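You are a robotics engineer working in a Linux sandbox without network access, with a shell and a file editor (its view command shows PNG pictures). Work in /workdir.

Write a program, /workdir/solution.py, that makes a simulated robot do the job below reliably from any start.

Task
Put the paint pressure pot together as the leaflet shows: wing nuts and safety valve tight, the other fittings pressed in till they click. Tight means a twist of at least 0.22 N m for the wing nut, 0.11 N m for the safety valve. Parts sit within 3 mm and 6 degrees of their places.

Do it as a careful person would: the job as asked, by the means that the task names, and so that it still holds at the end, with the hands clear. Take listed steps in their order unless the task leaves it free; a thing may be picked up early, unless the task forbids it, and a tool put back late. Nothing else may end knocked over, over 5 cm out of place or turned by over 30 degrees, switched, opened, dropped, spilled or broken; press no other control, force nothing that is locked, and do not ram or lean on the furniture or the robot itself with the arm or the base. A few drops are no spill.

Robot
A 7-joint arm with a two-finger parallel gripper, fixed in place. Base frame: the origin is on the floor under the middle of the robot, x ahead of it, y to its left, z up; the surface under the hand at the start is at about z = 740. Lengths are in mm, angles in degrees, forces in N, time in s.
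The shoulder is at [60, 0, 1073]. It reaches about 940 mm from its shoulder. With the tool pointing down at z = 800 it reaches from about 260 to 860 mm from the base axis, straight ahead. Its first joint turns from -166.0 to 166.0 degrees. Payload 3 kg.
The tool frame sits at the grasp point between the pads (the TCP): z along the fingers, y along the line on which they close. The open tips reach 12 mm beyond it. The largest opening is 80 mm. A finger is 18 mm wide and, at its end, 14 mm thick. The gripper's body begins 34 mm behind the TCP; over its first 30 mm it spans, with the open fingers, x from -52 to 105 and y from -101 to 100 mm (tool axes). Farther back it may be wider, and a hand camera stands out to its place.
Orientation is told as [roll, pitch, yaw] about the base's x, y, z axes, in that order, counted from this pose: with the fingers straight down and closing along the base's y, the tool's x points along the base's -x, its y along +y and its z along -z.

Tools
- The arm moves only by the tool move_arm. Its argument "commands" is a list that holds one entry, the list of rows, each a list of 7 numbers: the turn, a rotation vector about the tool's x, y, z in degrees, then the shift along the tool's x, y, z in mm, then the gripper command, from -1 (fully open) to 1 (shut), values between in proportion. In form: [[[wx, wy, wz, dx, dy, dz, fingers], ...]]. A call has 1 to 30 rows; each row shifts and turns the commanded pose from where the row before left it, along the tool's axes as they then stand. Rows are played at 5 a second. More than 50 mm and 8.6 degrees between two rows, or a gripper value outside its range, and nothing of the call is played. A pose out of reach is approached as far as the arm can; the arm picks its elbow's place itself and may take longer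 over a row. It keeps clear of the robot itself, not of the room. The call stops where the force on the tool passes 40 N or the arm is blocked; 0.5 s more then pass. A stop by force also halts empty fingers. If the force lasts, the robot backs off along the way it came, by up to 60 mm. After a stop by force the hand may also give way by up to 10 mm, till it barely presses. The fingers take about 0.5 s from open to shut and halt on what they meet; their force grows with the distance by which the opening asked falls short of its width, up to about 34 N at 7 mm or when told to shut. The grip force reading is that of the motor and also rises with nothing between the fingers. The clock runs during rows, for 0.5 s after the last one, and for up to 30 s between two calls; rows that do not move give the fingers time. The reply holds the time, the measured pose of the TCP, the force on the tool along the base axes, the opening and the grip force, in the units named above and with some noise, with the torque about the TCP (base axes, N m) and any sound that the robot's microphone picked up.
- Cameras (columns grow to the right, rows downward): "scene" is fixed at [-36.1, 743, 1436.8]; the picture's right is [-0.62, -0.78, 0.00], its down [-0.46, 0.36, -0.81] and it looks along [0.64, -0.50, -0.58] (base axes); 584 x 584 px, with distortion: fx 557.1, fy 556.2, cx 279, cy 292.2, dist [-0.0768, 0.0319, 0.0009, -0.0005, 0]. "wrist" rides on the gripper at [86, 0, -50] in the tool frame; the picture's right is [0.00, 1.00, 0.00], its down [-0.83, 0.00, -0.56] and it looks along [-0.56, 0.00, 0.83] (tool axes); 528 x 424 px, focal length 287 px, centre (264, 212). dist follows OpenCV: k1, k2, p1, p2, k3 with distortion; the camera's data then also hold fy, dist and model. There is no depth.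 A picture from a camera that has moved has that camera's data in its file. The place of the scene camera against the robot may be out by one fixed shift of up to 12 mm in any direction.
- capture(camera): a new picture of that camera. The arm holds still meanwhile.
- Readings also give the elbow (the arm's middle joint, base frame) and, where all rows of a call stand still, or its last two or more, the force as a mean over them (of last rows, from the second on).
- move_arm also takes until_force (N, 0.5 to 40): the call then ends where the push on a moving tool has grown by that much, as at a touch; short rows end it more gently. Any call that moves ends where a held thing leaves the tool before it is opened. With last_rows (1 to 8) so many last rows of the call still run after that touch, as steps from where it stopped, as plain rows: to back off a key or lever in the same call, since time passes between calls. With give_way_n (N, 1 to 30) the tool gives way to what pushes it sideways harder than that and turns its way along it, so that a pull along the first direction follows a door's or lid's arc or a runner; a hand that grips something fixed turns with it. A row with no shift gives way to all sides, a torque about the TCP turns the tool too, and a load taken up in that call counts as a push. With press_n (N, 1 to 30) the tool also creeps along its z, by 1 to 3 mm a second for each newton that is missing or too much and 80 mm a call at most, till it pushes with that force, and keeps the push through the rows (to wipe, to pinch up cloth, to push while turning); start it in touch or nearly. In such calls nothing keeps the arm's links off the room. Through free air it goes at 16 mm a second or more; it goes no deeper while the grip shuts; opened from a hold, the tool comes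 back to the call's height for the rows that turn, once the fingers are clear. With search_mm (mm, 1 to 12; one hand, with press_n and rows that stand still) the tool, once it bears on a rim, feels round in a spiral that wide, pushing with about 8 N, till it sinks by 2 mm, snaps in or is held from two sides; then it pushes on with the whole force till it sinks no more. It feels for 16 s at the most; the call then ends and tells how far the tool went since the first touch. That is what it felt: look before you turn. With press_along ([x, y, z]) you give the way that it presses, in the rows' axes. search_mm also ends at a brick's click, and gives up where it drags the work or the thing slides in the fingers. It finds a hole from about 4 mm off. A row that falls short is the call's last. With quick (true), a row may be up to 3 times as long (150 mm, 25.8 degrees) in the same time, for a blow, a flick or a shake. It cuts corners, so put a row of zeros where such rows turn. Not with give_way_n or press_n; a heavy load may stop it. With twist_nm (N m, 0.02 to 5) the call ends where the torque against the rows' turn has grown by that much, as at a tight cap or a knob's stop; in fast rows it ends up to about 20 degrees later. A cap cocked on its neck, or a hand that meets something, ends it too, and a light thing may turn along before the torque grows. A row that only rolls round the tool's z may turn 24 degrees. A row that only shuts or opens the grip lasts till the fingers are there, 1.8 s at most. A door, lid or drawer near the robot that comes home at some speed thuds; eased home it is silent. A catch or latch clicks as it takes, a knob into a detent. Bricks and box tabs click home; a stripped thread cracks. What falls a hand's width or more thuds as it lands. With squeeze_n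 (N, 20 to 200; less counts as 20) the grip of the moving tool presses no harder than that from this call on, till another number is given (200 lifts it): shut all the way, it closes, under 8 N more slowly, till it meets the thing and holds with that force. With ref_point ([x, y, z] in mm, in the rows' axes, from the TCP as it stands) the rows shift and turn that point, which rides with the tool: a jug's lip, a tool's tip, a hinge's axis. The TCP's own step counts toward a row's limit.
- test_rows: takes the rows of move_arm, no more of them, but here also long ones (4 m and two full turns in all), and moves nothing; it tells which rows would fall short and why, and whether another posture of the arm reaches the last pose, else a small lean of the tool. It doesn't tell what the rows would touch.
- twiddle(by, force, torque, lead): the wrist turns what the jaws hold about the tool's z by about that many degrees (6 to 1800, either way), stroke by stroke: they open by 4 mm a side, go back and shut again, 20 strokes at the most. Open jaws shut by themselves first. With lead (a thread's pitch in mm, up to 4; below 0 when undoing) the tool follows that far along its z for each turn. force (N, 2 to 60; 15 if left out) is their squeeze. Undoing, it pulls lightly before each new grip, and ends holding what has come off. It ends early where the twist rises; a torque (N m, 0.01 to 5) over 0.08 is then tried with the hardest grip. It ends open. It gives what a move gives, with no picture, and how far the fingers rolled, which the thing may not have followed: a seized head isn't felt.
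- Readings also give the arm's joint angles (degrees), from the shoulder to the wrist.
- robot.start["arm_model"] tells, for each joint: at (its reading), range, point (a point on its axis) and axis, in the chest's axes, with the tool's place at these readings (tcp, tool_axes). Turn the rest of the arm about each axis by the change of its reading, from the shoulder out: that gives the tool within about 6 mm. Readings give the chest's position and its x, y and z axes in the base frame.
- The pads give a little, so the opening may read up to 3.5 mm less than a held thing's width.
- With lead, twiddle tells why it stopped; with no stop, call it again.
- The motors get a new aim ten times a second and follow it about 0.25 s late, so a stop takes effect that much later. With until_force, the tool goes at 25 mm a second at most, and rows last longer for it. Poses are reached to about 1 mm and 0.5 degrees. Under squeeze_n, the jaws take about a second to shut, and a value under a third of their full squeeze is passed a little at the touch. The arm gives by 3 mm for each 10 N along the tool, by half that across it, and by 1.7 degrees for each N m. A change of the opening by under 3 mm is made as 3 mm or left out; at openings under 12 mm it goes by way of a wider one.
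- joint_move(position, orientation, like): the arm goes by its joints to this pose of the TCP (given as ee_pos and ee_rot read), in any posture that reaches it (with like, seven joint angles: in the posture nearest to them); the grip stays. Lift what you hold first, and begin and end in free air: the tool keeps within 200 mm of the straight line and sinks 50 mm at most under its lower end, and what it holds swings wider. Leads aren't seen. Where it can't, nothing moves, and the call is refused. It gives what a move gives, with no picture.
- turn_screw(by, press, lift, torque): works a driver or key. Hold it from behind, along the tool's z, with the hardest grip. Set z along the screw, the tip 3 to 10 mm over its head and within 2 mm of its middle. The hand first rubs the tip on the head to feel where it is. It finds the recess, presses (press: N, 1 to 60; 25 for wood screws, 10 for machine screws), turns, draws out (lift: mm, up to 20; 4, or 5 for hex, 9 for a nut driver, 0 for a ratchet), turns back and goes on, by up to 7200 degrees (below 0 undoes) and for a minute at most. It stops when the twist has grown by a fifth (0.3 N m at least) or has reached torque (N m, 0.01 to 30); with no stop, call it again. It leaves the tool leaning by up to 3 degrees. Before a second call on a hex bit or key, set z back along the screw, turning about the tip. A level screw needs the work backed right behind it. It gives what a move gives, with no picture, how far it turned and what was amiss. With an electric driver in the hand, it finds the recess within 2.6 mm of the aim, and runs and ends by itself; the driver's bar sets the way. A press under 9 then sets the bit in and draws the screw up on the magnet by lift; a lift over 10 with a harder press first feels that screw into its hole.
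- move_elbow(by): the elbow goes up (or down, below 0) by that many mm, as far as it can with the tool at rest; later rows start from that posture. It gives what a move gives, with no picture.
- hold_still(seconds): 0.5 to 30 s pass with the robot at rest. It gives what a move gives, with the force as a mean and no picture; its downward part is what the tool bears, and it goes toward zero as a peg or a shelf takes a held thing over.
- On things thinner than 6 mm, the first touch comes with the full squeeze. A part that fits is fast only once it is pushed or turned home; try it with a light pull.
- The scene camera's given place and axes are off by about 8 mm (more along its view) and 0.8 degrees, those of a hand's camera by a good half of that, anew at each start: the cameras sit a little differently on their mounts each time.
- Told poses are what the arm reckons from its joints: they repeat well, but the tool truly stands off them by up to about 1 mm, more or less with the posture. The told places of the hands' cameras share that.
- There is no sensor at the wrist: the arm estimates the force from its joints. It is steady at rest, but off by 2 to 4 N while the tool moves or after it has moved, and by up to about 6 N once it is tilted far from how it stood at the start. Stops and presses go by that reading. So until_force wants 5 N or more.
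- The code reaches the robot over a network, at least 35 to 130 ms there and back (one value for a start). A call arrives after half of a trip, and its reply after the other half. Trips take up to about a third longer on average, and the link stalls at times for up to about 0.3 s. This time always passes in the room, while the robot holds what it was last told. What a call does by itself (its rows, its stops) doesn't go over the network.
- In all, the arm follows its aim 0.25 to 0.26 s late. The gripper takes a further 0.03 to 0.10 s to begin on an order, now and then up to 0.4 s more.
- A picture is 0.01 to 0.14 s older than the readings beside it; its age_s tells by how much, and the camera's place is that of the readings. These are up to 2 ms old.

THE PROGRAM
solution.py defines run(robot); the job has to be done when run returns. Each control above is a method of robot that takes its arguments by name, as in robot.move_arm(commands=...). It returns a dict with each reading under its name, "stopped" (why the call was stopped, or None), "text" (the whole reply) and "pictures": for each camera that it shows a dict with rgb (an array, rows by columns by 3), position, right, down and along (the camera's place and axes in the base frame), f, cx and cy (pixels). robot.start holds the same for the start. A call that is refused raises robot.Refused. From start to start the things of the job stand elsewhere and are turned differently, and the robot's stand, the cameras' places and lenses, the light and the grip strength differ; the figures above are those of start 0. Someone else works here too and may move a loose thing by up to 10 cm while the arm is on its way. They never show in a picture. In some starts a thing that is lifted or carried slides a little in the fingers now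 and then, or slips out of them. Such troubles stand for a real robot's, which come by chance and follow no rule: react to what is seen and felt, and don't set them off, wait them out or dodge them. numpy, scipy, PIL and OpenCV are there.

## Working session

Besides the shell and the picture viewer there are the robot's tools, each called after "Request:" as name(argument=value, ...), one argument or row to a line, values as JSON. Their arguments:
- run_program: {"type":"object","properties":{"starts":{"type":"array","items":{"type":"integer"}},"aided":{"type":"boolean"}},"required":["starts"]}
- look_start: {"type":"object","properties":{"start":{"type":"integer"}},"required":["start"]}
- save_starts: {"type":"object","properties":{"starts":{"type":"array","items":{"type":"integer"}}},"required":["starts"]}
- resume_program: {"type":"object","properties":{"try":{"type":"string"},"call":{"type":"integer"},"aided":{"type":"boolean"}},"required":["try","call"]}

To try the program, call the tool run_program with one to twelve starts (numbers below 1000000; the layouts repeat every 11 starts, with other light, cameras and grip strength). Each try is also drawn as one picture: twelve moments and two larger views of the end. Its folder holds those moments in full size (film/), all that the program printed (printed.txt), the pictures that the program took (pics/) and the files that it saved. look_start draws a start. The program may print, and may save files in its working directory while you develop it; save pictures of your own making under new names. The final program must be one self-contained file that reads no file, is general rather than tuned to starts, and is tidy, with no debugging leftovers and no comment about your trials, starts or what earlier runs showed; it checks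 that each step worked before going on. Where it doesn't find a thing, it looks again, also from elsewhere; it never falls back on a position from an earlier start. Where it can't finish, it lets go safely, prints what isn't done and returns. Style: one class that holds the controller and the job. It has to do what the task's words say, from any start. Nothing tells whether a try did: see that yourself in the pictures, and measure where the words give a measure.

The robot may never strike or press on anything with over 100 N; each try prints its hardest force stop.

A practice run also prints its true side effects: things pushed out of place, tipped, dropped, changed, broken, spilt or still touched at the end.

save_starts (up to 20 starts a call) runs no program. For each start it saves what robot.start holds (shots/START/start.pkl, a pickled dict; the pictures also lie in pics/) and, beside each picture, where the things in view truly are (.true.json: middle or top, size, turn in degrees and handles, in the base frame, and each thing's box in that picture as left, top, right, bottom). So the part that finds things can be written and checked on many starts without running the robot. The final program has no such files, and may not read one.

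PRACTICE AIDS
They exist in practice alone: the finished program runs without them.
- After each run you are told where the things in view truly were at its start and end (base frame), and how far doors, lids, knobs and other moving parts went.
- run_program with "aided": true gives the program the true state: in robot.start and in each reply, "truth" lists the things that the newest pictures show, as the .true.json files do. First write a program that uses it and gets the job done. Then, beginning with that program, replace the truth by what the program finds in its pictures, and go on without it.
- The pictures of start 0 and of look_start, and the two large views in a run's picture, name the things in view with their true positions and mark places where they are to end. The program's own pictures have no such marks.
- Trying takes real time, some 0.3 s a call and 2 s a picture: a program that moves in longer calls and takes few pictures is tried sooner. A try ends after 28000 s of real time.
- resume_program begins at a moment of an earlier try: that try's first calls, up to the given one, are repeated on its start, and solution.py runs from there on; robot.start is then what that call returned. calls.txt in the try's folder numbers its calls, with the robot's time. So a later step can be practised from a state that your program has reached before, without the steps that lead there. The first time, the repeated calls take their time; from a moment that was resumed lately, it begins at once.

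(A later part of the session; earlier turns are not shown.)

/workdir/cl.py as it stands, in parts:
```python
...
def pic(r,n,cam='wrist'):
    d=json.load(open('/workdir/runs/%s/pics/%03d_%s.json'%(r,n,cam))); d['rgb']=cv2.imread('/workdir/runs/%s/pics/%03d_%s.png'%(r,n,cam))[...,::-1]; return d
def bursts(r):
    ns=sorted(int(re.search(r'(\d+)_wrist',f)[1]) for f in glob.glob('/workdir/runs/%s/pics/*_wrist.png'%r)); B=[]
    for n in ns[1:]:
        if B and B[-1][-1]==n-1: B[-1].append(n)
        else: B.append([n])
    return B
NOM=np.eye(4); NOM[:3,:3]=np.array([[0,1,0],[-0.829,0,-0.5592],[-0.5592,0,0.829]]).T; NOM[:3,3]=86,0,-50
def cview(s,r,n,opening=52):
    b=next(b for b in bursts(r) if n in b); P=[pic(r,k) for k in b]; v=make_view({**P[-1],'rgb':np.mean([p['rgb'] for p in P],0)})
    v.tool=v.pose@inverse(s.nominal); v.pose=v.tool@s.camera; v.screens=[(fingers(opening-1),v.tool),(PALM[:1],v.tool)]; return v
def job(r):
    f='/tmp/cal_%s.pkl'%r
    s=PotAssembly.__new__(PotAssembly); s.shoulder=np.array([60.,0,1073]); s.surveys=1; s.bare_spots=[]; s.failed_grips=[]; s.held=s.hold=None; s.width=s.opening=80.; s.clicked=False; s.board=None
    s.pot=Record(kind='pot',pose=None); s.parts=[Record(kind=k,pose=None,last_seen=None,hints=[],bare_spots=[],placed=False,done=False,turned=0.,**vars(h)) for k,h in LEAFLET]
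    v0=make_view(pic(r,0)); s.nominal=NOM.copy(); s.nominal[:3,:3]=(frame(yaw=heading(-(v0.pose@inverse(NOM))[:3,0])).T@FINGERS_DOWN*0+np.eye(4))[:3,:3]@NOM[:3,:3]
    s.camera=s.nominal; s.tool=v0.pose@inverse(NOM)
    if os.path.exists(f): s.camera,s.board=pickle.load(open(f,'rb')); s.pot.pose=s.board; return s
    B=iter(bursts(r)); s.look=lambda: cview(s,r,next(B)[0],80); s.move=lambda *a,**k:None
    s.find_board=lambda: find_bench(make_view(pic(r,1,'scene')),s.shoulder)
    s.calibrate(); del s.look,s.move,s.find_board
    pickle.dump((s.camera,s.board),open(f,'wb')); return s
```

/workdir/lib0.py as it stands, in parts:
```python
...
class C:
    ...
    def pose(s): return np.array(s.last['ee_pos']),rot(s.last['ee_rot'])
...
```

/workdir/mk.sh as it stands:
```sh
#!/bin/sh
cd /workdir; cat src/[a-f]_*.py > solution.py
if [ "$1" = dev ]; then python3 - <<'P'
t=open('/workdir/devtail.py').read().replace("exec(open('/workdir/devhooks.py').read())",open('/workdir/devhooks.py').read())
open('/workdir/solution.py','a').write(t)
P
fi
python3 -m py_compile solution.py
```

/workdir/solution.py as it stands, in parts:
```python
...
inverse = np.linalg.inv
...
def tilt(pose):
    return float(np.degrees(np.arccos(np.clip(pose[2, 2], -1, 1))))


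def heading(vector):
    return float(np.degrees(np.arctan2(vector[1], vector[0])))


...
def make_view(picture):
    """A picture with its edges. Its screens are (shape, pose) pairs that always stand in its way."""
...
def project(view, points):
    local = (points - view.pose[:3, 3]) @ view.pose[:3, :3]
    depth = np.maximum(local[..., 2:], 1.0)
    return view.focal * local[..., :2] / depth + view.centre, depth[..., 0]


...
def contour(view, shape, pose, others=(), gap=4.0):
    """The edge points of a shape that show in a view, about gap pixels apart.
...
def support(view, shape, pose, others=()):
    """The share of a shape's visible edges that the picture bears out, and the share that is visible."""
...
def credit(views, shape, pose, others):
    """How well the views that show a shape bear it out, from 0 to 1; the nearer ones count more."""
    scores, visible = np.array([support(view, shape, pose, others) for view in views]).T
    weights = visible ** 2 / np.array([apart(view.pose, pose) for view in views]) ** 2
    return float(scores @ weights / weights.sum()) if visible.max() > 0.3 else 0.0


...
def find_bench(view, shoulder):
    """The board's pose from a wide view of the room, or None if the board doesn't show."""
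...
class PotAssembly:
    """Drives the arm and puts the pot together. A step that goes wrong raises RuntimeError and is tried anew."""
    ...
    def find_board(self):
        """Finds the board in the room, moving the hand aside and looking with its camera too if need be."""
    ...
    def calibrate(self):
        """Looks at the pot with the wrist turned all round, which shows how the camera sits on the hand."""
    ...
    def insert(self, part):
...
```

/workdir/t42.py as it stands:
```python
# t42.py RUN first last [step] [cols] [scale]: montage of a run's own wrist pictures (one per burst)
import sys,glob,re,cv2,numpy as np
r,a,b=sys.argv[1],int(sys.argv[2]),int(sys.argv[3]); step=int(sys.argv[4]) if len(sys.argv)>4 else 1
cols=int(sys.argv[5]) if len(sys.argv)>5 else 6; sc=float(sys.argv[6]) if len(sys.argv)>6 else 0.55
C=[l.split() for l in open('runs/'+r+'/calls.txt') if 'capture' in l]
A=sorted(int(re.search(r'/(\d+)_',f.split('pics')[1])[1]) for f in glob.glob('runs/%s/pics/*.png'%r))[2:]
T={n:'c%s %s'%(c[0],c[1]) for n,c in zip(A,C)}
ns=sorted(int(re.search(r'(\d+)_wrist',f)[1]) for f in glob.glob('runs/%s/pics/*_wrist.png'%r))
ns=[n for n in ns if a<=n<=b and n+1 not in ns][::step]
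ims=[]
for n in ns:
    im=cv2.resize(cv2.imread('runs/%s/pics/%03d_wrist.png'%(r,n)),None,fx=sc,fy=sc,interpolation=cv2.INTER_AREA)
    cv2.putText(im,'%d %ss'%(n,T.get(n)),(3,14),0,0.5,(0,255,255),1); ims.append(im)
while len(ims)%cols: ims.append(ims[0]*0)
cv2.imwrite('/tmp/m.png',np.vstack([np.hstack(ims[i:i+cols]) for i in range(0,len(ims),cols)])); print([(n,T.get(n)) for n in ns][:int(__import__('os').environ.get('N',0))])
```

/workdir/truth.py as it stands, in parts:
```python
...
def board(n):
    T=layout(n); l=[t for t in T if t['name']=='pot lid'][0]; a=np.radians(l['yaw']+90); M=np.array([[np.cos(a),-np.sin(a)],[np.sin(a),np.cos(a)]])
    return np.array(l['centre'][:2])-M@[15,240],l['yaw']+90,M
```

```bash
cd /workdir && sed -i 's/s.clicked=False$/s.clicked=False; s.board=None/' cl.py && python3 - <<'EOF'
import sys; sys.path.insert(0,'/workdir')
from cl import *
s=job('052_start178'); print(s.board[:3,3],heading(s.board[:3,0]),s.camera[:3,3])
EOF
cp /tmp/cal_052_start178.pkl . && ls -l cal_052_start178.pkl; cat cl.txt; diff -r src_c12 src; tail -n 30 solution.py | head -20; cat /tmp/cov1.txt; pgrep -af t63
```

```text
[756.21  44.05 752.  ] -0.028805622136804456 [ 82.7   -1.17 -49.83]
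-rw-r--r-- 1 agent agent 440 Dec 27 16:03 cal_052_start178.pkl
052_start178 7 535 8
diff -r src_c12/b_parts.py src/b_parts.py
154a155,164
> def tip_depth(lean):
>     """How far below the TCP the fingertips end at that lean, with a little to spare."""
>     return 0.5 + FINGERTIP * np.cos(np.radians(lean)) + 10 * np.sin(np.radians(abs(lean)))
> 
> 
> def width_round(points):
>     """The least opening at which the fingers pass on both sides of points given in the tool's axes."""
>     return 2 * np.abs(points[np.abs(points[:, 0]) < 14, 1]).max(initial=0)
> 
> 
diff -r src_c12/f_job.py src/f_job.py
56c56
<                 low = ground + 0.5 + FINGERTIP * np.cos(np.radians(lean)) + 10 * np.sin(np.radians(abs(lean)))
---
>                 low = ground + tip_depth(lean)
59,60c59
<                 local = place(inverse(tool), skin)
<                 width = 2 * np.abs(local[np.abs(local[:, 0]) < 14, 1]).max(initial=0)
---
>                 width = width_round(place(inverse(tool), skin))
73,74c72,85
<     def plan_grip(self, part):
<         """The best way to take a part that leaves the hand room; its cost is infinite if there is none."""
---
>     def edge_grips(self, part):
>         """Ways to catch a hemmed-in part by any bit of it, to draw it out and lay it down elsewhere."""
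>         skin = place(part.pose, skin_of(SHAPES[part.kind]))
>         middle, ground = skin.mean(0), max(skin[:, 2].min(), BOARD_HEIGHT)
>         for yaw, lean in product(range(0, 360, 10), (0, 6, -6, 12, -12, 20, -20, -27, 30, 40, 50)):
>             centred = pointing(*middle[:2], max(middle[2], ground + tip_depth(lean)), yaw, lean)
>             for shift in grid(48, 4):
>                 tool, local = shifted(centred, shift), (skin - shift - centred[:3, 3]) @ centred[:3, :3]
>                 bite, width = local[(np.abs(local[:, 0]) < 7) & (local[:, 2] < 10), 1], width_round(local) + 8
>                 if len(bite) > 7 and width < 80 and self.has_room(tool, width, 1.5, part):
>                     yield 500 - 200 * len(bite) / len(skin) + abs(bite.mean()), tool, width, "lay"
> 
>     def best_grip(self, part, grips):
>         """The cheapest of the grips that leaves the hand room; its cost is infinite if there is none."""
76c87
<         for cost, tool, width, then in self.upright_grips(part) if standing(part) else self.lying_grips(part):
---
>         for cost, tool, width, then in grips:
89a101,104
> 
>     def plan_grip(self, part):
>         grip = self.best_grip(part, self.upright_grips(part) if standing(part) else self.lying_grips(part))
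>         return grip if grip.tool is not None or is_large(part.kind) else self.best_grip(part, self.edge_grips(part))
    s.run()
Dev.dev_run = dev_run
def persist(s, step, *a):
    if s.__dict__.pop('calibrate', None): return
    if s.__dict__.pop('survey_', None): return
    PotAssembly.persist(s, step, *a)
    if step.__name__ == 'f' and not a and s.surveys == 1 and not any(p.placed for p in s.parts): s.save('survey')
Dev.persist = persist

def fresh(spy):
    run_, k, n, stop = open('/workdir/cl.txt').read().split()
    job = Dev.__new__(Dev); job.robot = spy; spy.n = int(n); job.clicked = False; job.note(spy.start)
    job.shoulder = np.array([60., 0, 1073]); job.camera, job.board = pickle.load(open('/workdir/cal_%s.pkl' % run_, 'rb'))
    job.width = job.opening; job.surveys = 0; job.failed_grips = []; job.held = job.hold = None
    job.pot = Record(kind='pot', pose=job.board)
    job.parts = [Record(kind=kind, pose=None, last_seen=None, hints=[], bare_spots=[], placed=False, done=False, turned=0.0, **vars(how)) for kind, how in LEAFLET]
    for p in job.parts[:int(k)]: p.pose = job.seat_of(p); p.placed = p.done = True
    PotAssembly.persist(job, job.survey)
    for p in job.parts[int(stop):]: p.done = True
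    return job
valve (806, 95) r 165 a 119 plain 0 s
nut (432, 566) r 154 a 172 plain 2 s
nut (756, 44) r 147 a 198 plain 3 s
regulator (756, 44) r 118 a 117 plain 1 s
nut (432, 566) r 100 a 240 NONE 91 s
nut (756, 44) r 134 a 245 cost 490 post [713. -93. 768.  23.  19.  -0. -42.] w 36 m 3 bite 14/136 y -7..8 mid [13.  1. 17.] 77 s
knob (806, 95) r 125 a 182 plain 3 s
nut (806, 95) r 156 a 209 plain 12 s
valve (432, 566) r 123 a 192 plain 6 s
nut (806, 95) r 140 a 247 cost 504 post [780. -39. 767.  17.  10.  -0. 123.] w 78 m 1.5 bite 22/136 y 5..29 mid [-14.  22.  13.] 78 s
knob (432, 566) r 120 a 145 plain 1 s
knob (432, 566) r 143 a 257 plain 1 s
gauge (806, 95) r 136 a 251 plain 1 s
knob (756, 44) r 121 a 269 plain 1 s
regulator (806, 95) r 138 a 139 plain 1 s
knob (432, 566) r 154 a 103 plain 3 s
nut (806, 95) r 111 a 153 plain 4 s
regulator (756, 44) r 113 a 91 plain 1 s
gauge (806, 95) r 85 a 217 cost 627 post [711.  43. 773.  13. -23.   0.  26.] w 38 m 1.5 bite 32/247 y -15..4 mid [-19.  -3.  10.] 40 s
regulator (806, 95) r 116 a 263 plain 0 s
gauge (756, 44) r 107 a 199 cost 312 post [654.   9. 768.  10. -25.   0.  20.] w 78 m 1.5 bite 87/247 y -12..29 mid [-7.  6. -2.] 8 s
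regulator (432, 566) r 98 a 141 plain 1 s
knob (656, 145) r 147 a 230 plain 4 s
nut (656, 145) r 115 a 223 cost 647 post [545.  66. 767.   6. -10.   0.  22.] w 64 m 1.5 bite 16/136 y -26..-14 mid [-22. -14.  11.] 95 s
gauge (806, 95) r 144 a 163 plain 1 s
gauge (656, 145) r 85 a 131 cost 485 post [578. 227. 773. -21. -17.   0. -74.] w 73 m 6 bite 25/247 y -7..2 mid [-17.  10.   9.] 48 s
nut (706, 95) r 130 a 284 plain 2 s
nut (706, 95) r 147 a 209 plain 4 s
gauge (656, 145) r 123 a 247 plain 3 s
knob (706, 95) r 125 a 120 plain 2 s
valve (806, 95) r 103 a 259 NONE 54 s
regulator (706, 95) r 112 a 136 plain 1 s
nut (806, 95) r 168 a 215 plain 5 s
nut (756, 44) r 147 a 162 plain 2 s
gauge (656, 145) r 111 a 191 plain 5 s
valve (806, 95) r 102 a 240 NONE 50 s
regulator (656, 145) r 161 a 93 plain 0 s
valve (432, 566) r 100 a 260 cost 511 post [515. 486. 768.   5.  27.  -0. 123.] w 38 m 1.5 bite 9/197 y -8..6 mid [-21.   9.  17.] 51 s
regulator (706, 95) r 109 a 242 plain 4 s
gauge (756, 44) r 110 a 185 plain 2 s
valve (656, 145) r 128 a 168 plain 1 s
gauge (656, 145) r 145 a 210 plain 7 s
valve (706, 95) r 99 a 105 plain 6 s
gauge (806, 95) r 125 a 212 plain 4 s
knob (756, 44) r 139 a 204 plain 1 s
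nut (432, 566) r 90 a 192 plain 43 s
nut (706, 95) r 126 a 180 plain 5 s
nut (432, 566) r 151 a 224 cost 364 post [410. 410. 771.   4. -50.   0. 135.] w 47 m 1.5 bite 20/136 y -11..15 mid [ 7. -5. 21.] 58 s
nut (432, 566) r 100 a 143 plain 9 s
gauge (756, 44) r 145 a 220 plain 0 s
nut (756, 44) r 140 a 121 plain 2 s
nut (756, 44) r 83 a 133 cost 520 post [684. 120. 768. -21. -17.   0. -61.] w 49 m 1.5 bite 8/136 y 10..20 mid [-17.   2.  17.] 74 s
valve (432, 566) r 105 a 94 plain 4 s
valve (432, 566) r 115 a 106 plain 0 s
regulator (706, 95) r 134 a 96 plain 0 s
```

Request:
resume_program(
  try="052_start178",
  call=535,
  aided=true,
)

```text
start 178: the program ran to its end; ended at 1437 s after 130 calls; force stops 0; side effects: none; picture: runs/054_start178/film.png
truly, at the start (base frame, mm): pot liner middle [778.0, -345.0, 813.0], turned -49.0 degrees; lid gasket middle [796.0, -155.0, 766.0], turned -90.0 degrees; pot lid middle [771.0, 285.0, 782.0], turned -90.0 degrees; wing nut middle [547.0, 423.0, 760.0], turned -126.0 degrees; wing nut middle [558.0, 339.0, 760.0], turned 68.0 degrees; wing nut middle [633.0, 383.0, 760.0], turned 101.0 degrees; wing nut middle [536.0, 503.0, 750.0], turned 115.0 degrees; pickup tube middle [606.0, -125.0, 837.0], turned -90.0 degrees; air regulator middle [606.0, -190.0, 789.0], turned -90.0 degrees; regulator knob middle [543.0, 151.0, 763.0], turned 174.0 degrees; pressure gauge middle [573.0, -64.0, 773.0], turned -153.0 degrees; safety valve middle [606.0, -325.0, 785.0], turned -90.0 degrees; pressure pot middle [756.0, 45.0, 831.0], turned -90.0 degrees; paint pot board middle [721.0, 45.0, 776.0], turned -90.0 degrees
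truly, at the end (base frame, mm): pot lid middle [756.0, 44.0, 905.0], turned -92.0 degrees; wing nut middle [813.0, -16.0, 904.0], turned 19.0 degrees; wing nut middle [696.0, -13.0, 904.0], turned 8.0 degrees; wing nut middle [699.0, 105.0, 904.0], turned 5.0 degrees; wing nut middle [816.0, 102.0, 904.0], turned 21.0 degrees; pickup tube middle [606.0, -125.0, 837.0], turned -90.0 degrees; air regulator middle [606.0, -190.0, 789.0], turned -90.0 degrees; regulator knob middle [543.0, 151.0, 763.0], turned 174.0 degrees; pressure gauge middle [573.0, -64.0, 773.0], turned -153.0 degrees; safety valve middle [706.0, 46.0, 919.0], turned 23.0 degrees; pressure pot middle [756.0, 44.0, 831.0], turned -91.0 degrees; paint pot board middle [721.0, 45.0, 776.0], turned -90.0 degrees
Trouble: the fingers missed the valve
Trouble: the valve slipped out of the fingers
The pot is put together.
```

```bash
cd /workdir && grep -v -E "refit|hunt" runs/054_start178/log.txt | cut -c1-190
```

```text
[550] survey valve None; tube ([-150.0, -170.0, 0.0], 0); gauge ([-184.0, -109.0, 0.0], 1); regulator ([-149.0, -235.0, 6.0], 0); knob ([-211.0, 104.0, 6.0], 13);
[567] survey valve ([-46.0, -136.0, 10.0], 91); tube ([-149.0, -171.0, -0.0], 1); gauge ([-184.0, -109.0, -1.0], 0); regulator ([-150.0, -235.0, 6.0], 0); knob ([-213.0, 106.0, -2.0], 2);
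[567] look_for valve [709.4 -92.  761.7] t90.5 y-114.2 ERR [-1.4 -0.9 -1.5] (true t90 y66.0)
[567] plan_grip valve 498 (array([707.9, -96.7, 768.2,  23. ,  19.3,  -0. , -41.5]), 41, 'lay', 3)
[572] locate valve True [709.5 -91.2 762.2] t89.2 y-113.8 ERR [-1.2  0.  -0.4] (true t90 y66.0)
[572] plan_grip valve 499 (array([712.1, -95.7, 768.2,  23. ,  19.3,  -0. , -41.6]), 47, 'lay', 3)
[581] TROUBLE in pick the fingers missed the valve
[582] plan_grip valve 502 (array([692.1, -99.7, 768.4,  30.6,  25.7,  -0. , -41. ]), 56, 'lay', 1.5)
[586] locate valve True [695.3 -95.8 763.2] t91.0 y-152.1 ERR [-0.6  0.  -0.3] (true t90 y29.0)
[586] plan_grip valve 506 (array([694. , -99.3, 768.4,  30.6,  25.7,  -0. , -41.1]), 45, 'lay', 1.5)
[596] pick valve op 9.1 hold [-1.4  3.3  4.4] [0.74, 0.2, 0.65]
[599] TROUBLE in put_down the valve slipped out of the fingers
[617] survey valve ([-116.0, 244.0, 11.0], 89); tube ([-150.0, -170.0, 0.0], 0); gauge ([-183.0, -109.0, 1.0], 1); regulator ([-149.0, -235.0, 6.0], 0); knob ([-213.0, 105.0, 1.0], 5);
[617] plan_grip valve 74 (array([618.3, 303.6, 771.1, -29.5, -40.4,   0. , 115.3]), 34, 'fit', 3)
[621] locate valve True [640.  289.2 763.2] t90.6 y-125.9 ERR [-1.1  0.9 -0. ] (true t90 y54.0)
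[621] plan_grip valve 70 (array([619.5, 304.2, 771.3, -26.6, -36.3,   0. , 115.2]), 34, 'fit', 6)
[627] pick valve op 23.8 hold [12.7 -0.4 23.7] [-0.72, 0.0, -0.7]
[629] look_at_hold 0.48 [13.2 -0.2 23.9] [-0.  45.8  0. ] ERR [-1.4  1.2  0.2] (true t90 y54.0)
[633] look_at_hold 0.56 [13.4 -0.2 23.7] [ 0.2 46.  -0. ] ERR [-0.5 -0.2  1.8] (true t1 y30.0)
[633] look_at_pot [755.7  45.3 752. ] t0.0 y-1.9 ERR [-0.3  1.3 -0.5] (true t0 y-91.0)
[639] look_at_hold 0.49 [13.9 -0.4 24.4] [ 0.4 46.  -0. ] ERR [-0.1 -0.6  0.6] (true t1 y24.0)
[639] look_at_pot [755.8  45.5 752. ] t0.0 y-1.7 ERR [-0.2  1.5 -0.5] (true t0 y-91.0)
[641] bring [-0.2  0.6 14.3] t0.1 y122.1
[643] lower [-0.2 -0.5  5.3] t0.1 y122.1 [-4.5, 1.8, -3.3]
[660] feel_twist 0.39
[660] tighten valve [706.4  46.4 895. ] t0.0 y-15.3 tight True turned 1096
[664] look_at_pot [755.7  44.5 752. ] t0.0 y-1.8 ERR [-0.3  0.5 -0.5] (true t0 y-91.0)
[664] sight valve [-0.6  0.   0.9] t0.1 y-4.4 ERR [-0.3  0.2  1.8] (true t0 y23.0)
[664] inspect valve
[664] STATE valve t 1432.9 cpu 355
```

View /workdir/runs/054_start178/film.png

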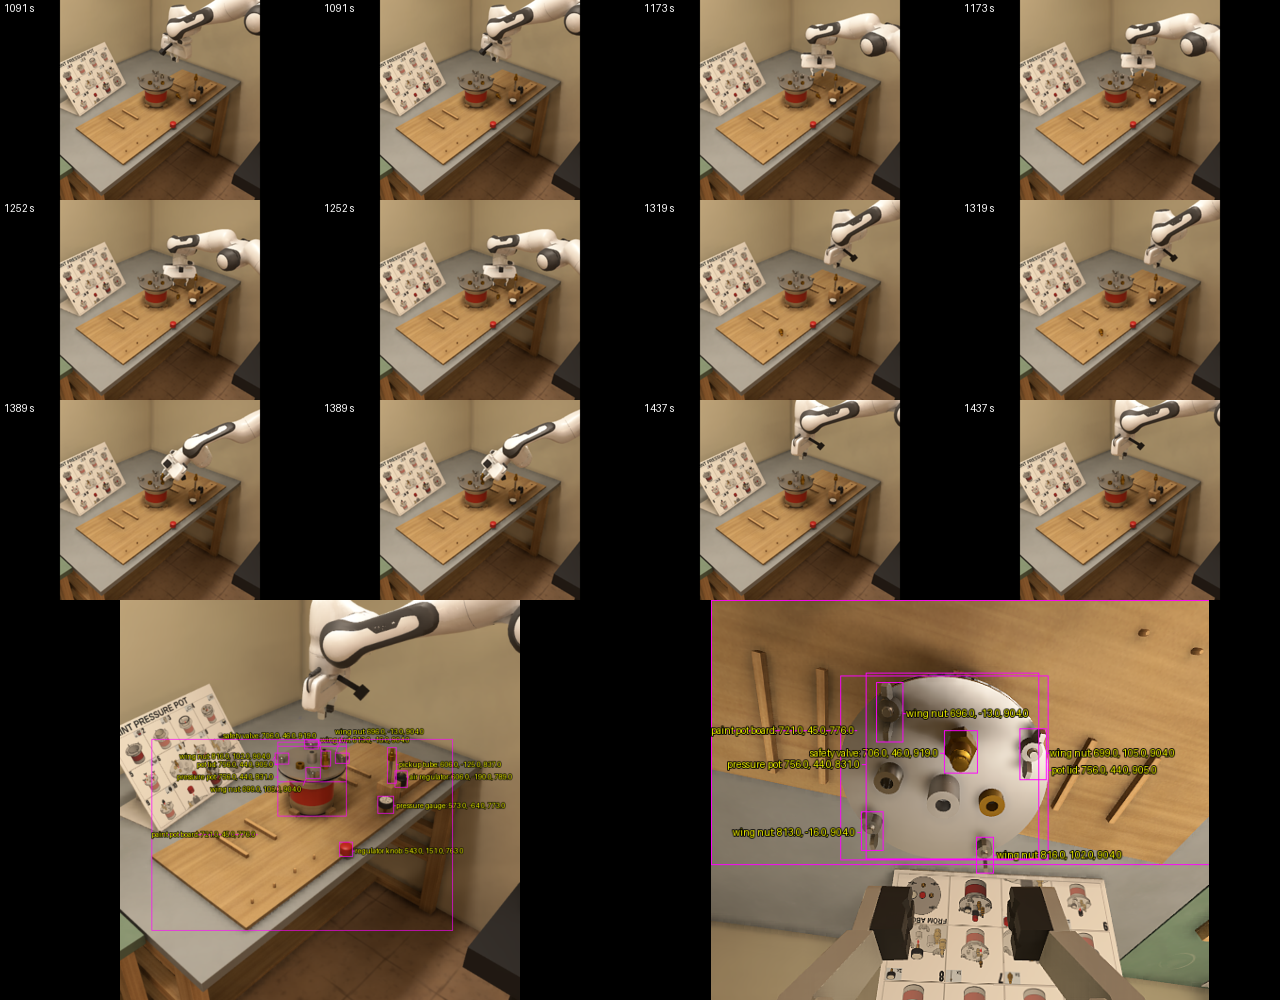

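```bash
cd /workdir && ./mk.sh && grep -n -i -E "truth|debug|pickle|open\(|devhook" solution.py; echo "long lines: $(awk 'length>120' solution.py | wc -l)"; grep -c "^class " solution.py; cp solution.py sol_v4.py; diff sol_v3.py sol_v4.py | grep -c '^[<>]'; tail -n 4 solution.py; pgrep -af t63
```

```text
long lines: 0
1
37


def run(robot):
    PotAssembly(robot).run()
```

Request:
run_program(
  starts=[185,186,187,188,189,190,191,192,193,194,195],
  aided=false,
)

```text
start 185: the program ran to its end; ended at 1115 s after 612 calls; force stops 0; side effects: none; picture: runs/055_start185/film.png
truly, at the start (base frame, mm): pot liner middle [686.0, -330.0, 809.0], turned -133.0 degrees; lid gasket middle [696.0, -55.0, 766.0], turned -90.0 degrees; pot lid middle [671.0, 385.0, 782.0], turned -90.0 degrees; wing nut middle [532.0, 417.0, 760.0], turned -100.0 degrees; wing nut middle [546.0, 540.0, 760.0], turned -171.0 degrees; wing nut middle [471.0, 552.0, 760.0], turned -3.0 degrees; wing nut middle [456.0, 293.0, 760.0], turned 86.0 degrees; pickup tube middle [506.0, -25.0, 837.0], turned -90.0 degrees; air regulator middle [506.0, -90.0, 789.0], turned -90.0 degrees; regulator knob middle [533.0, 277.0, 763.0], turned -84.0 degrees; pressure gauge middle [428.0, -38.0, 761.0], turned -65.0 degrees; safety valve middle [506.0, -225.0, 785.0], turned -90.0 degrees; pressure pot middle [656.0, 145.0, 831.0], turned -90.0 degrees; paint pot board middle [621.0, 145.0, 776.0], turned -90.0 degrees
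truly, at the end (base frame, mm): pot lid middle [657.0, 145.0, 905.0], turned -90.0 degrees; wing nut middle [715.0, 86.0, 904.0], turned 22.0 degrees; wing nut middle [715.0, 203.0, 904.0], turned 13.0 degrees; wing nut middle [597.0, 86.0, 904.0], turned 18.0 degrees; wing nut middle [598.0, 204.0, 904.0], turned -149.0 degrees; pickup tube middle [657.0, 191.0, 856.0], turned -70.0 degrees; air regulator middle [657.0, 145.0, 940.0], turned -100.0 degrees; regulator knob middle [657.0, 145.0, 971.0], turned -23.0 degrees; pressure gauge middle [657.0, 95.0, 918.0], turned -25.0 degrees; safety valve middle [607.0, 145.0, 919.0], turned -62.0 degrees; pressure pot middle [656.0, 145.0, 831.0], turned -90.0 degrees; paint pot board middle [621.0, 145.0, 776.0], turned -90.0 degrees
Trouble: the fingers missed the knob
The pot is put together.

start 186: the program ran to its end; ended at 1202 s after 610 calls; force stops 0; side effects: none; picture: runs/055_start186/film.png
truly, at the start (base frame, mm): pot liner middle [816.0, -305.0, 813.0], turned -109.0 degrees; lid gasket middle [846.0, -105.0, 766.0], turned -90.0 degrees; pot lid middle [821.0, 335.0, 782.0], turned -90.0 degrees; wing nut middle [664.0, 398.0, 760.0], turned 174.0 degrees; wing nut middle [704.0, 458.0, 760.0], turned -3.0 degrees; wing nut middle [634.0, 507.0, 760.0], turned 128.0 degrees; wing nut middle [652.0, 207.0, 760.0], turned 170.0 degrees; pickup tube middle [656.0, -75.0, 837.0], turned -90.0 degrees; air regulator middle [656.0, -140.0, 789.0], turned -90.0 degrees; regulator knob middle [631.0, 61.0, 763.0], turned -24.0 degrees; pressure gauge middle [654.0, -331.0, 773.0], turned -60.0 degrees; safety valve middle [656.0, -275.0, 785.0], turned -90.0 degrees
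truly, at the end (base frame, mm): pot lid middle [806.0, 96.0, 905.0], turned -91.0 degrees; wing nut middle [866.0, 154.0, 904.0], turned 179.0 degrees; wing nut middle [748.0, 155.0, 904.0], turned 18.0 degrees; wing nut middle [864.0, 36.0, 904.0], turned -7.0 degrees; wing nut middle [746.0, 38.0, 904.0], turned 17.0 degrees; pickup tube middle [806.0, 142.0, 856.0], turned -60.0 degrees; air regulator middle [806.0, 96.0, 940.0], turned -101.0 degrees; regulator knob middle [806.0, 96.0, 971.0], turned -14.0 degrees; pressure gauge middle [805.0, 46.0, 918.0], turned -31.0 degrees; safety valve middle [756.0, 97.0, 919.0], turned 43.0 degrees; pressure pot middle [806.0, 96.0, 831.0], turned -91.0 degrees; paint pot board middle [771.0, 95.0, 776.0], turned -90.0 degrees; leaflet middle [1123.0, 255.0, 873.0], turned -93.0 degrees
The pot is put together.

start 187: the program ran to its end; ended at 1162 s after 600 calls; force stops 0; side effects: none; picture: runs/055_start187/film.png
truly, at the start (base frame, mm): pot liner middle [776.0, -227.0, 813.0], turned 46.0 degrees; lid gasket middle [746.0, -55.0, 766.0], turned -90.0 degrees; pot lid middle [721.0, 385.0, 782.0], turned -90.0 degrees; wing nut middle [496.0, 532.0, 760.0], turned -108.0 degrees; wing nut middle [507.0, 453.0, 760.0], turned -92.0 degrees; wing nut middle [572.0, 449.0, 760.0], turned 73.0 degrees; wing nut middle [483.0, 608.0, 748.0], turned 17.0 degrees; pickup tube middle [556.0, -25.0, 837.0], turned -90.0 degrees; air regulator middle [556.0, -90.0, 789.0], turned -90.0 degrees; regulator knob middle [635.0, -45.0, 763.0], turned 84.0 degrees; pressure gauge middle [493.0, -212.0, 773.0], turned -177.0 degrees; safety valve middle [556.0, -225.0, 785.0], turned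 -90.0 degrees; pressure pot middle [706.0, 145.0, 831.0], turned -90.0 degrees; paint pot board middle [671.0, 145.0, 776.0], turned -90.0 degrees
truly, at the end (base frame, mm): pot lid middle [707.0, 145.0, 905.0], turned -90.0 degrees; wing nut middle [764.0, 85.0, 904.0], turned 14.0 degrees; wing nut middle [646.0, 87.0, 904.0], turned 30.0 degrees; wing nut middle [648.0, 204.0, 904.0], turned -169.0 degrees; wing nut middle [765.0, 203.0, 904.0], turned 23.0 degrees; pickup tube middle [707.0, 191.0, 856.0], turned -40.0 degrees; air regulator middle [707.0, 145.0, 940.0], turned -101.0 degrees; regulator knob middle [707.0, 145.0, 971.0], turned -27.0 degrees; pressure gauge middle [706.0, 95.0, 918.0], turned -138.0 degrees; safety valve middle [657.0, 145.0, 919.0], turned -41.0 degrees; pressure pot middle [706.0, 145.0, 831.0], turned -91.0 degrees; paint pot board middle [671.0, 145.0, 776.0], turned -90.0 degrees
Trouble: the fingers met something beside the liner
The pot is put together.

start 188: the program ran to its end; ended at 1162 s after 655 calls; force stops 0; side effects: none; picture: runs/055_start188/film.png
truly, at the start (base frame, mm): pot liner middle [704.0, -323.0, 813.0], turned -51.0 degrees; lid gasket middle [746.0, -105.0, 766.0], turned -90.0 degrees; pot lid middle [721.0, 335.0, 782.0], turned -90.0 degrees; wing nut middle [637.0, 458.0, 760.0], turned 15.0 degrees; wing nut middle [588.0, 400.0, 760.0], turned 95.0 degrees; wing nut middle [576.0, 355.0, 760.0], turned 9.0 degrees; wing nut middle [545.0, 166.0, 760.0], turned -14.0 degrees; pickup tube middle [556.0, -75.0, 837.0], turned -90.0 degrees; air regulator middle [556.0, -140.0, 789.0], turned -90.0 degrees; regulator knob middle [477.0, 59.0, 758.0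], turned -180.0 degrees; pressure gauge middle [497.0, -148.0, 773.0], turned 61.0 degrees; safety valve middle [556.0, -275.0, 785.0], turned -90.0 degrees; pressure pot middle [706.0, 95.0, 831.0], turned -90.0 degrees; paint pot board middle [671.0, 95.0, 776.0], turned -90.0 degrees
truly, at the end (base frame, mm): pot lid middle [705.0, 94.0, 905.0], turned -90.0 degrees; wing nut middle [648.0, 154.0, 904.0], turned -165.0 degrees; wing nut middle [764.0, 35.0, 904.0], turned 20.0 degrees; wing nut middle [647.0, 36.0, 904.0], turned 17.0 degrees; wing nut middle [765.0, 153.0, 904.0], turned 33.0 degrees; pickup tube middle [705.0, 140.0, 856.0], turned -60.0 degrees; air regulator middle [705.0, 94.0, 940.0], turned -100.0 degrees; regulator knob middle [705.0, 94.0, 971.0], turned -147.0 degrees; pressure gauge middle [705.0, 44.0, 918.0], turned 80.0 degrees; safety valve middle [655.0, 95.0, 919.0], turned -61.0 degrees; pressure pot middle [706.0, 95.0, 831.0], turned -90.0 degrees; paint pot board middle [671.0, 95.0, 776.0], turned -90.0 degrees
The pot is put together.

start 189: the program ran to its end; ended at 1238 s after 672 calls; force stops 0; side effects: none; picture: runs/055_start189/film.png
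truly, at the start (base frame, mm): pot liner middle [778.0, -345.0, 813.0], turned -49.0 degrees; lid gasket middle [796.0, -155.0, 766.0], turned -90.0 degrees; pot lid middle [771.0, 285.0, 782.0], turned -90.0 degrees; wing nut middle [547.0, 423.0, 760.0], turned -126.0 degrees; wing nut middle [558.0, 339.0, 760.0], turned 68.0 degrees; wing nut middle [633.0, 383.0, 760.0], turned 101.0 degrees; wing nut middle [536.0, 503.0, 750.0], turned 115.0 degrees; pickup tube middle [606.0, -125.0, 837.0], turned -90.0 degrees; air regulator middle [606.0, -190.0, 789.0], turned -90.0 degrees; regulator knob middle [543.0, 151.0, 763.0], turned 174.0 degrees; pressure gauge middle [573.0, -64.0, 773.0], turned -153.0 degrees; safety valve middle [606.0, -325.0, 785.0], turned -90.0 degrees
truly, at the end (base frame, mm): pot lid middle [755.0, 45.0, 905.0], turned -91.0 degrees; wing nut middle [696.0, -13.0, 904.0], turned -158.0 degrees; wing nut middle [813.0, -15.0, 904.0], turned -168.0 degrees; wing nut middle [698.0, 105.0, 904.0], turned -176.0 degrees; wing nut middle [816.0, 103.0, 904.0], turned -148.0 degrees; pickup tube middle [756.0, 91.0, 856.0], turned -42.0 degrees; air regulator middle [755.0, 45.0, 940.0], turned -101.0 degrees; regulator knob middle [755.0, 45.0, 971.0], turned 163.0 degrees; pressure gauge middle [754.0, -5.0, 918.0], turned 176.0 degrees; safety valve middle [705.0, 47.0, 919.0], turned -42.0 degrees; pressure pot middle [756.0, 45.0, 831.0], turned -91.0 degrees; paint pot board middle [721.0, 45.0, 776.0], turned -90.0 degrees
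Trouble: the nut slipped out of the fingers
The pot is put together.

start 190: the program ran to its end; ended at 1228 s after 721 calls; force stops 0; side effects: none; picture: runs/055_start190/film.png
truly, at the start (base frame, mm): pot liner middle [783.0, -254.0, 813.0], turned 149.0 degrees; lid gasket middle [746.0, -55.0, 766.0], turned -90.0 degrees; pot lid middle [721.0, 385.0, 782.0], turned -90.0 degrees; wing nut middle [538.0, 501.0, 760.0], turned -105.0 degrees; wing nut middle [595.0, 537.0, 760.0], turned 95.0 degrees; wing nut middle [575.0, 414.0, 760.0], turned 118.0 degrees; wing nut middle [500.0, 251.0, 760.0], turned 16.0 degrees; pickup tube middle [556.0, -25.0, 837.0], turned -90.0 degrees; air regulator middle [556.0, -90.0, 789.0], turned -90.0 degrees; regulator knob middle [565.0, 357.0, 763.0], turned -62.0 degrees; pressure gauge middle [483.0, -171.0, 761.0], turned -109.0 degrees; safety valve middle [556.0, -225.0, 785.0], turned -90.0 degrees; pressure pot middle [706.0, 145.0, 831.0], turned -90.0 degrees; paint pot board middle [671.0, 145.0, 776.0], turned -90.0 degrees
truly, at the end (base frame, mm): pot lid middle [706.0, 146.0, 905.0], turned -91.0 degrees; wing nut middle [766.0, 204.0, 904.0], turned 21.0 degrees; wing nut middle [764.0, 86.0, 904.0], turned 26.0 degrees; wing nut middle [647.0, 88.0, 904.0], turned 20.0 degrees; wing nut middle [648.0, 205.0, 904.0], turned 22.0 degrees; pickup tube middle [707.0, 192.0, 856.0], turned -60.0 degrees; air regulator middle [706.0, 146.0, 940.0], turned -91.0 degrees; regulator knob middle [706.0, 146.0, 971.0], turned -88.0 degrees; pressure gauge middle [705.0, 96.0, 918.0], turned -70.0 degrees; safety valve middle [656.0, 146.0, 919.0], turned -71.0 degrees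; pressure pot middle [706.0, 146.0, 831.0], turned -91.0 degrees; paint pot board middle [671.0, 145.0, 776.0], turned -90.0 degrees; leaflet middle [1032.0, 339.0, 873.0], turned -91.0 degrees
Trouble: the fingers met something beside the liner
Trouble: the nut went down beside its seat
The pot is put together.

start 191: the program ran to its end; ended at 1129 s after 628 calls; force stops 0; side effects: none; picture: runs/055_start191/film.png
truly, at the start (base frame, mm): pot liner middle [849.0, -303.0, 813.0], turned 78.0 degrees; lid gasket middle [796.0, -55.0, 766.0], turned -90.0 degrees; pot lid middle [771.0, 385.0, 782.0], turned -90.0 degrees; wing nut middle [645.0, 534.0, 760.0], turned -61.0 degrees; wing nut middle [555.0, 485.0, 760.0], turned -165.0 degrees; wing nut middle [628.0, 438.0, 760.0], turned 35.0 degrees; wing nut middle [568.0, 76.0, 760.0], turned -83.0 degrees; pickup tube middle [606.0, -25.0, 837.0], turned -90.0 degrees; air regulator middle [606.0, -90.0, 789.0], turned -90.0 degrees; regulator knob middle [546.0, 345.0, 763.0], turned 51.0 degrees; pressure gauge middle [696.0, -264.0, 773.0], turned 149.0 degrees; safety valve middle [606.0, -225.0, 785.0], turned -90.0 degrees
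truly, at the end (base frame, mm): pot lid middle [756.0, 145.0, 905.0], turned -91.0 degrees; wing nut middle [814.0, 85.0, 904.0], turned -154.0 degrees; wing nut middle [697.0, 87.0, 904.0], turned 9.0 degrees; wing nut middle [699.0, 205.0, 904.0], turned 15.0 degrees; wing nut middle [816.0, 203.0, 904.0], turned 18.0 degrees; pickup tube middle [757.0, 191.0, 856.0], turned -41.0 degrees; air regulator middle [756.0, 145.0, 940.0], turned -90.0 degrees; regulator knob middle [756.0, 145.0, 971.0], turned 11.0 degrees; pressure gauge middle [756.0, 95.0, 918.0], turned 167.0 degrees; safety valve middle [706.0, 145.0, 919.0], turned -41.0 degrees; pressure pot middle [757.0, 145.0, 831.0], turned -91.0 degrees; paint pot board middle [721.0, 145.0, 776.0], turned -90.0 degrees
Trouble: the nut slipped out of the fingers
Trouble: the nut slipped out of the fingers
The pot is put together.

start 192: the program ran to its end; ended at 1218 s after 679 calls; force stops 1, the hardest at 40 N; side effects: none; picture: runs/055_start192/film.png
truly, at the start (base frame, mm): pot liner middle [796.0, 401.0, 813.0], turned -52.0 degrees; lid gasket middle [602.0, 453.0, 766.0], turned -45.0 degrees; pot lid middle [273.0, 747.0, 782.0], turned -45.0 degrees; wing nut middle [100.0, 796.0, 760.0], turned -106.0 degrees; wing nut middle [69.0, 714.0, 760.0], turned 62.0 degrees; wing nut middle [113.0, 622.0, 760.0], turned -43.0 degrees; wing nut middle [272.0, 445.0, 760.0], turned -6.0 degrees; pickup tube middle [446.0, 340.0, 837.0], turned -45.0 degrees; air regulator middle [492.0, 294.0, 789.0], turned -45.0 degrees; regulator knob middle [467.0, 238.0, 763.0], turned 122.0 degrees; pressure gauge middle [692.0, 176.0, 761.0], turned -128.0 degrees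; safety valve middle [588.0, 199.0, 785.0], turned -45.0 degrees; pressure pot middle [432.0, 566.0, 831.0], turned -45.0 degrees
truly, at the end (base frame, mm): pot lid middle [432.0, 567.0, 905.0], turned -46.0 degrees; wing nut middle [433.0, 650.0, 904.0], turned -125.0 degrees; wing nut middle [349.0, 568.0, 904.0], turned -129.0 degrees; wing nut middle [515.0, 565.0, 904.0], turned -119.0 degrees; wing nut middle [431.0, 483.0, 904.0], turned -122.0 degrees; pickup tube middle [400.0, 600.0, 856.0], turned -16.0 degrees; air regulator middle [432.0, 567.0, 940.0], turned -46.0 degrees; regulator knob middle [432.0, 567.0, 971.0], turned 166.0 degrees; pressure gauge middle [467.0, 531.0, 918.0], turned -94.0 degrees; safety valve middle [396.0, 532.0, 919.0], turned -26.0 degrees; pressure pot middle [432.0, 566.0, 831.0], turned -46.0 degrees; paint pot board middle [407.0, 542.0, 776.0], turned -45.0 degrees; leaflet middle [562.0, 906.0, 873.0], turned -45.0 degrees
The pot is put together.

start 193: the program ran to its end; ended at 251 s after 213 calls; force stops 0; side effects: none; picture: runs/055_start193/film.png
truly, at the start (base frame, mm): pot liner middle [782.0, -279.0, 813.0], turned -11.0 degrees; lid gasket middle [746.0, -105.0, 766.0], turned -90.0 degrees; pot lid middle [721.0, 335.0, 782.0], turned -90.0 degrees; wing nut middle [600.0, 478.0, 760.0], turned 160.0 degrees; wing nut middle [528.0, 516.0, 760.0], turned -10.0 degrees; wing nut middle [536.0, 345.0, 763.0], turned 0.0 degrees; wing nut middle [492.0, 249.0, 760.0], turned 179.0 degrees; pickup tube middle [556.0, -75.0, 837.0], turned -90.0 degrees; air regulator middle [556.0, -140.0, 789.0], turned -90.0 degrees; regulator knob middle [503.0, 175.0, 763.0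], turned -88.0 degrees; pressure gauge middle [538.0, 16.0, 773.0], turned 91.0 degrees; safety valve middle [556.0, -275.0, 785.0], turned -90.0 degrees; pressure pot middle [706.0, 95.0, 831.0], turned -90.0 degrees
truly, at the end (base frame, mm): pot liner middle [782.0, -279.0, 813.0], turned -11.0 degrees; lid gasket middle [746.0, -105.0, 766.0], turned -90.0 degrees; pot lid middle [721.0, 335.0, 782.0], turned -90.0 degrees; wing nut middle [600.0, 478.0, 760.0], turned 160.0 degrees; wing nut middle [528.0, 516.0, 760.0], turned -10.0 degrees; wing nut middle [536.0, 345.0, 763.0], turned 0.0 degrees; wing nut middle [492.0, 249.0, 760.0], turned 179.0 degrees; pickup tube middle [556.0, -75.0, 837.0], turned -90.0 degrees; air regulator middle [556.0, -140.0, 789.0], turned -90.0 degrees; regulator knob middle [503.0, 175.0, 763.0], turned -88.0 degrees; pressure gauge middle [538.0, 16.0, 773.0], turned 91.0 degrees; safety valve middle [556.0, -275.0, 785.0], turned -90.0 degrees; pressure pot middle [706.0, 95.0, 831.0], turned -90.0 degrees; paint pot board middle [671.0, 95.0, 776.0], turned -90.0 degrees; leaflet middle [1006.0, 317.0, 873.0], turned -95.0 degrees
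Trouble: the pot doesn't show clearly
Trouble: the pot doesn't show clearly
Trouble: the pot doesn't show clearly
Trouble: the pot doesn't show clearly
Trouble: the pot doesn't show clearly
Trouble: the pot doesn't show clearly
Trouble: the pot doesn't show clearly
Not done: liner, gasket, lid, nut, nut, nut, nut, valve, tube, gauge, regulator, knob.

start 194: the program ran to its end; ended at 1339 s after 667 calls; force stops 1, the hardest at 40 N; side effects: none; picture: runs/055_start194/film.png
truly, at the start (base frame, mm): pot liner middle [760.0, -343.0, 813.0], turned 28.0 degrees; lid gasket middle [696.0, -105.0, 766.0], turned -90.0 degrees; pot lid middle [671.0, 335.0, 782.0], turned -90.0 degrees; wing nut middle [464.0, 465.0, 760.0], turned -76.0 degrees; wing nut middle [578.0, 503.0, 760.0], turned -94.0 degrees; wing nut middle [539.0, 480.0, 760.0], turned 99.0 degrees; wing nut middle [432.0, 54.0, 749.0], turned 103.0 degrees; pickup tube middle [506.0, -75.0, 837.0], turned -90.0 degrees; air regulator middle [506.0, -140.0, 789.0], turned -90.0 degrees; regulator knob middle [522.0, 243.0, 763.0], turned -98.0 degrees; pressure gauge middle [572.0, -79.0, 773.0], turned -167.0 degrees; safety valve middle [506.0, -275.0, 785.0], turned -90.0 degrees; pressure pot middle [656.0, 95.0, 831.0], turned -90.0 degrees; paint pot board middle [621.0, 95.0, 776.0], turned -90.0 degrees
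truly, at the end (base frame, mm): pot lid middle [656.0, 94.0, 905.0], turned -92.0 degrees; wing nut middle [595.0, 37.0, 904.0], turned -174.0 degrees; wing nut middle [712.0, 33.0, 904.0], turned 12.0 degrees; wing nut middle [599.0, 154.0, 904.0], turned 1.0 degrees; wing nut middle [716.0, 150.0, 904.0], turned -161.0 degrees; pickup tube middle [658.0, 140.0, 856.0], turned -32.0 degrees; air regulator middle [656.0, 94.0, 940.0], turned -38.0 degrees; regulator knob middle [656.0, 94.0, 971.0], turned -128.0 degrees; pressure gauge middle [654.0, 44.0, 918.0], turned -150.0 degrees; safety valve middle [606.0, 96.0, 919.0], turned -42.0 degrees; pressure pot middle [656.0, 94.0, 831.0], turned -92.0 degrees; paint pot board middle [621.0, 95.0, 776.0], turned -90.0 degrees
Trouble: the fingers met something beside the liner
Trouble: the nut slipped out of the fingers
Trouble: the fingers missed the nut
Trouble: the regulator slipped out of the fingers
The pot is put together.

start 195: the program ran to its end; ended at 1700 s after 954 calls; force stops 0; side effects: none; picture: runs/055_start195/film.png
truly, at the start (base frame, mm): pot liner middle [728.0, 199.0, 810.0], turned 2.0 degrees; lid gasket middle [531.0, 383.0, 766.0], turned -45.0 degrees; pot lid middle [202.0, 676.0, 782.0], turned -45.0 degrees; wing nut middle [90.0, 778.0, 760.0], turned 18.0 degrees; wing nut middle [-20.0, 613.0, 760.0], turned -31.0 degrees; wing nut middle [1.0, 710.0, 760.0], turned -39.0 degrees; wing nut middle [319.0, 324.0, 760.0], turned 171.0 degrees; pickup tube middle [375.0, 269.0, 837.0], turned -45.0 degrees; air regulator middle [421.0, 223.0, 789.0], turned -45.0 degrees; regulator knob middle [94.0, 479.0, 763.0], turned 165.0 degrees;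 pressure gauge middle [330.0, 208.0, 761.0], turned -38.0 degrees; safety valve middle [517.0, 128.0, 785.0], turned -45.0 degrees; pressure pot middle [361.0, 496.0, 831.0], turned -45.0 degrees; paint pot board middle [337.0, 471.0, 776.0], turned -45.0 degrees
truly, at the end (base frame, mm): pot lid middle [361.0, 497.0, 905.0], turned -43.0 degrees; wing nut middle [279.0, 492.0, 904.0], turned -25.0 degrees; wing nut middle [365.0, 413.0, 904.0], turned 61.0 degrees; wing nut middle [445.0, 499.0, 904.0], turned -83.0 degrees; wing nut middle [358.0, 579.0, 904.0], turned 81.0 degrees; pickup tube middle [327.0, 528.0, 856.0], turned -22.0 degrees; air regulator middle [361.0, 497.0, 940.0], turned -53.0 degrees; regulator knob middle [361.0, 497.0, 971.0], turned -179.0 degrees; pressure gauge middle [398.0, 463.0, 918.0], turned 0.0 degrees; safety valve middle [327.0, 460.0, 919.0], turned -13.0 degrees; pressure pot middle [362.0, 496.0, 831.0], turned -43.0 degrees; paint pot board middle [335.0, 471.0, 776.0], turned -45.0 degrees; leaflet middle [473.0, 856.0, 873.0], turned -41.0 degrees
Trouble: the arm fell short
Trouble: the nut doesn't sit right
The pot is put together.
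```

```bash
cd /workdir && cp solution.py /tmp/sol_v4.py && head -n 40 runs/055_start193/calls.txt | tr '\n' ';'; echo; python3 t42.py 055_start193 0 40 1 4 0.7; cat > t64.py <<'EOF'
import sys; sys.path.insert(0,'/workdir')
from cl import *
import cl
r=sys.argv[1]
s=PotAssembly.__new__(PotAssembly); s.shoulder=np.array([60.,0,1073]); s.board=None; s.pot=Record(kind='pot',pose=None)
v0=make_view(pic(r,0)); s.nominal=NOM.copy(); s.camera=s.nominal; s.tool=v0.pose@inverse(NOM)
B=iter(bursts(r)); s.look=lambda: cview(s,r,next(B)[0],80); s.move=lambda *a,**k:None
s.find_board=lambda: find_bench(make_view(pic(r,1,'scene')),s.shoulder)
b=s.find_board(); print('board',None if b is None else (b[:3,3].round(1),heading(b[:3,0])))
fm=cl.fit_mount
def spy(views,shape,poses):
    for v,p in zip(views,poses): print('  view faint %.2f'%v.faint,p[:3,3].round(1),'yaw %.1f tilt %.1f'%(heading(p[:3,0]),tilt(p)),np.round(support(v,shape,p),2))
    m,p=fm(views,shape,poses); print('mount',m[:3,3].round(1),'pot',p[:3,3].round(1),heading(p[:3,0]),'credit %.2f'%credit(views,shape,p,()),[round(support(v,shape,p)[0],2) for v in views])
    ims=[]
    for v in views:
        im=np.ascontiguousarray(v.rgb[...,::-1].astype(np.uint8))
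        for q in project(v,contour(v,shape,p,gap=6)[0])[0]: cv2.circle(im,q.round().astype(int).tolist(),1,(0,255,0),-1)
        ims.append(im)
    cv2.imwrite('/tmp/m2.png',np.vstack([np.hstack(ims[:3]),np.hstack(ims[3:6])]))
    return m,p
cl.fit_mount=spy
try: s.calibrate()
except RuntimeError as e: print(e)
EOF
python3 t64.py 055_start193
```

```text
1 0.1 s capture;2 11.7 s move_arm;3 11.7 s capture;4 11.8 s capture;5 12.0 s capture;6 15.3 s move_arm;7 15.4 s capture;8 15.5 s capture;9 19.3 s move_arm;10 19.4 s capture;11 19.5 s capture;12 21.7 s move_arm;13 21.8 s capture;14 21.9 s capture;15 25.4 s move_arm;16 25.5 s capture;17 25.6 s capture;18 25.7 s capture;19 29.0 s move_arm;20 29.1 s capture;21 29.1 s capture;22 29.2 s capture;23 30.6 s move_arm;24 30.7 s capture;25 30.8 s capture;26 30.9 s capture;27 36.4 s move_arm;28 36.5 s capture;29 36.6 s capture;30 39.3 s move_arm;31 39.4 s capture;32 47.5 s move_arm;33 47.6 s capture;34 47.7 s capture;35 47.8 s capture;36 51.1 s move_arm;37 51.2 s capture;38 51.3 s capture;39 54.9 s move_arm;40 55.0 s capture;
[]
board (array([721.1,  92.5, 752. ]), -0.31293266519669627)
  view faint 0.17 [702.8 107.  764.8] yaw 2.4 tilt 2.3 [0.36 0.94]
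  view faint 0.18 [697.   97.7 765.1] yaw 0.2 tilt 0.6 [0.64 0.76]
  view faint 0.18 [698.1  94.3 763.4] yaw 0.2 tilt 0.3 [0.68 0.59]
  view faint 0.25 [705.3  88.4 764.6] yaw 0.1 tilt 0.6 [0.53 0.94]
  view faint 0.23 [714.1  97.6 764.9] yaw 0.2 tilt 0.5 [0.51 0.93]
  view faint 0.20 [701.6  98.  757.2] yaw -0.1 tilt 1.9 [0.17 0.92]
  view faint 0.19 [710.   96.3 753.6] yaw 2.0 tilt 2.6 [0.13 0.98]
mount [ 84.4   2.4 -36.2] pot [704.9  96.7 752. ] 1.194500550066086 credit 0.27 [0.3, 0.29, 0.33, 0.29, 0.25, 0.2, 0.28]
the pot doesn't show clearly
```

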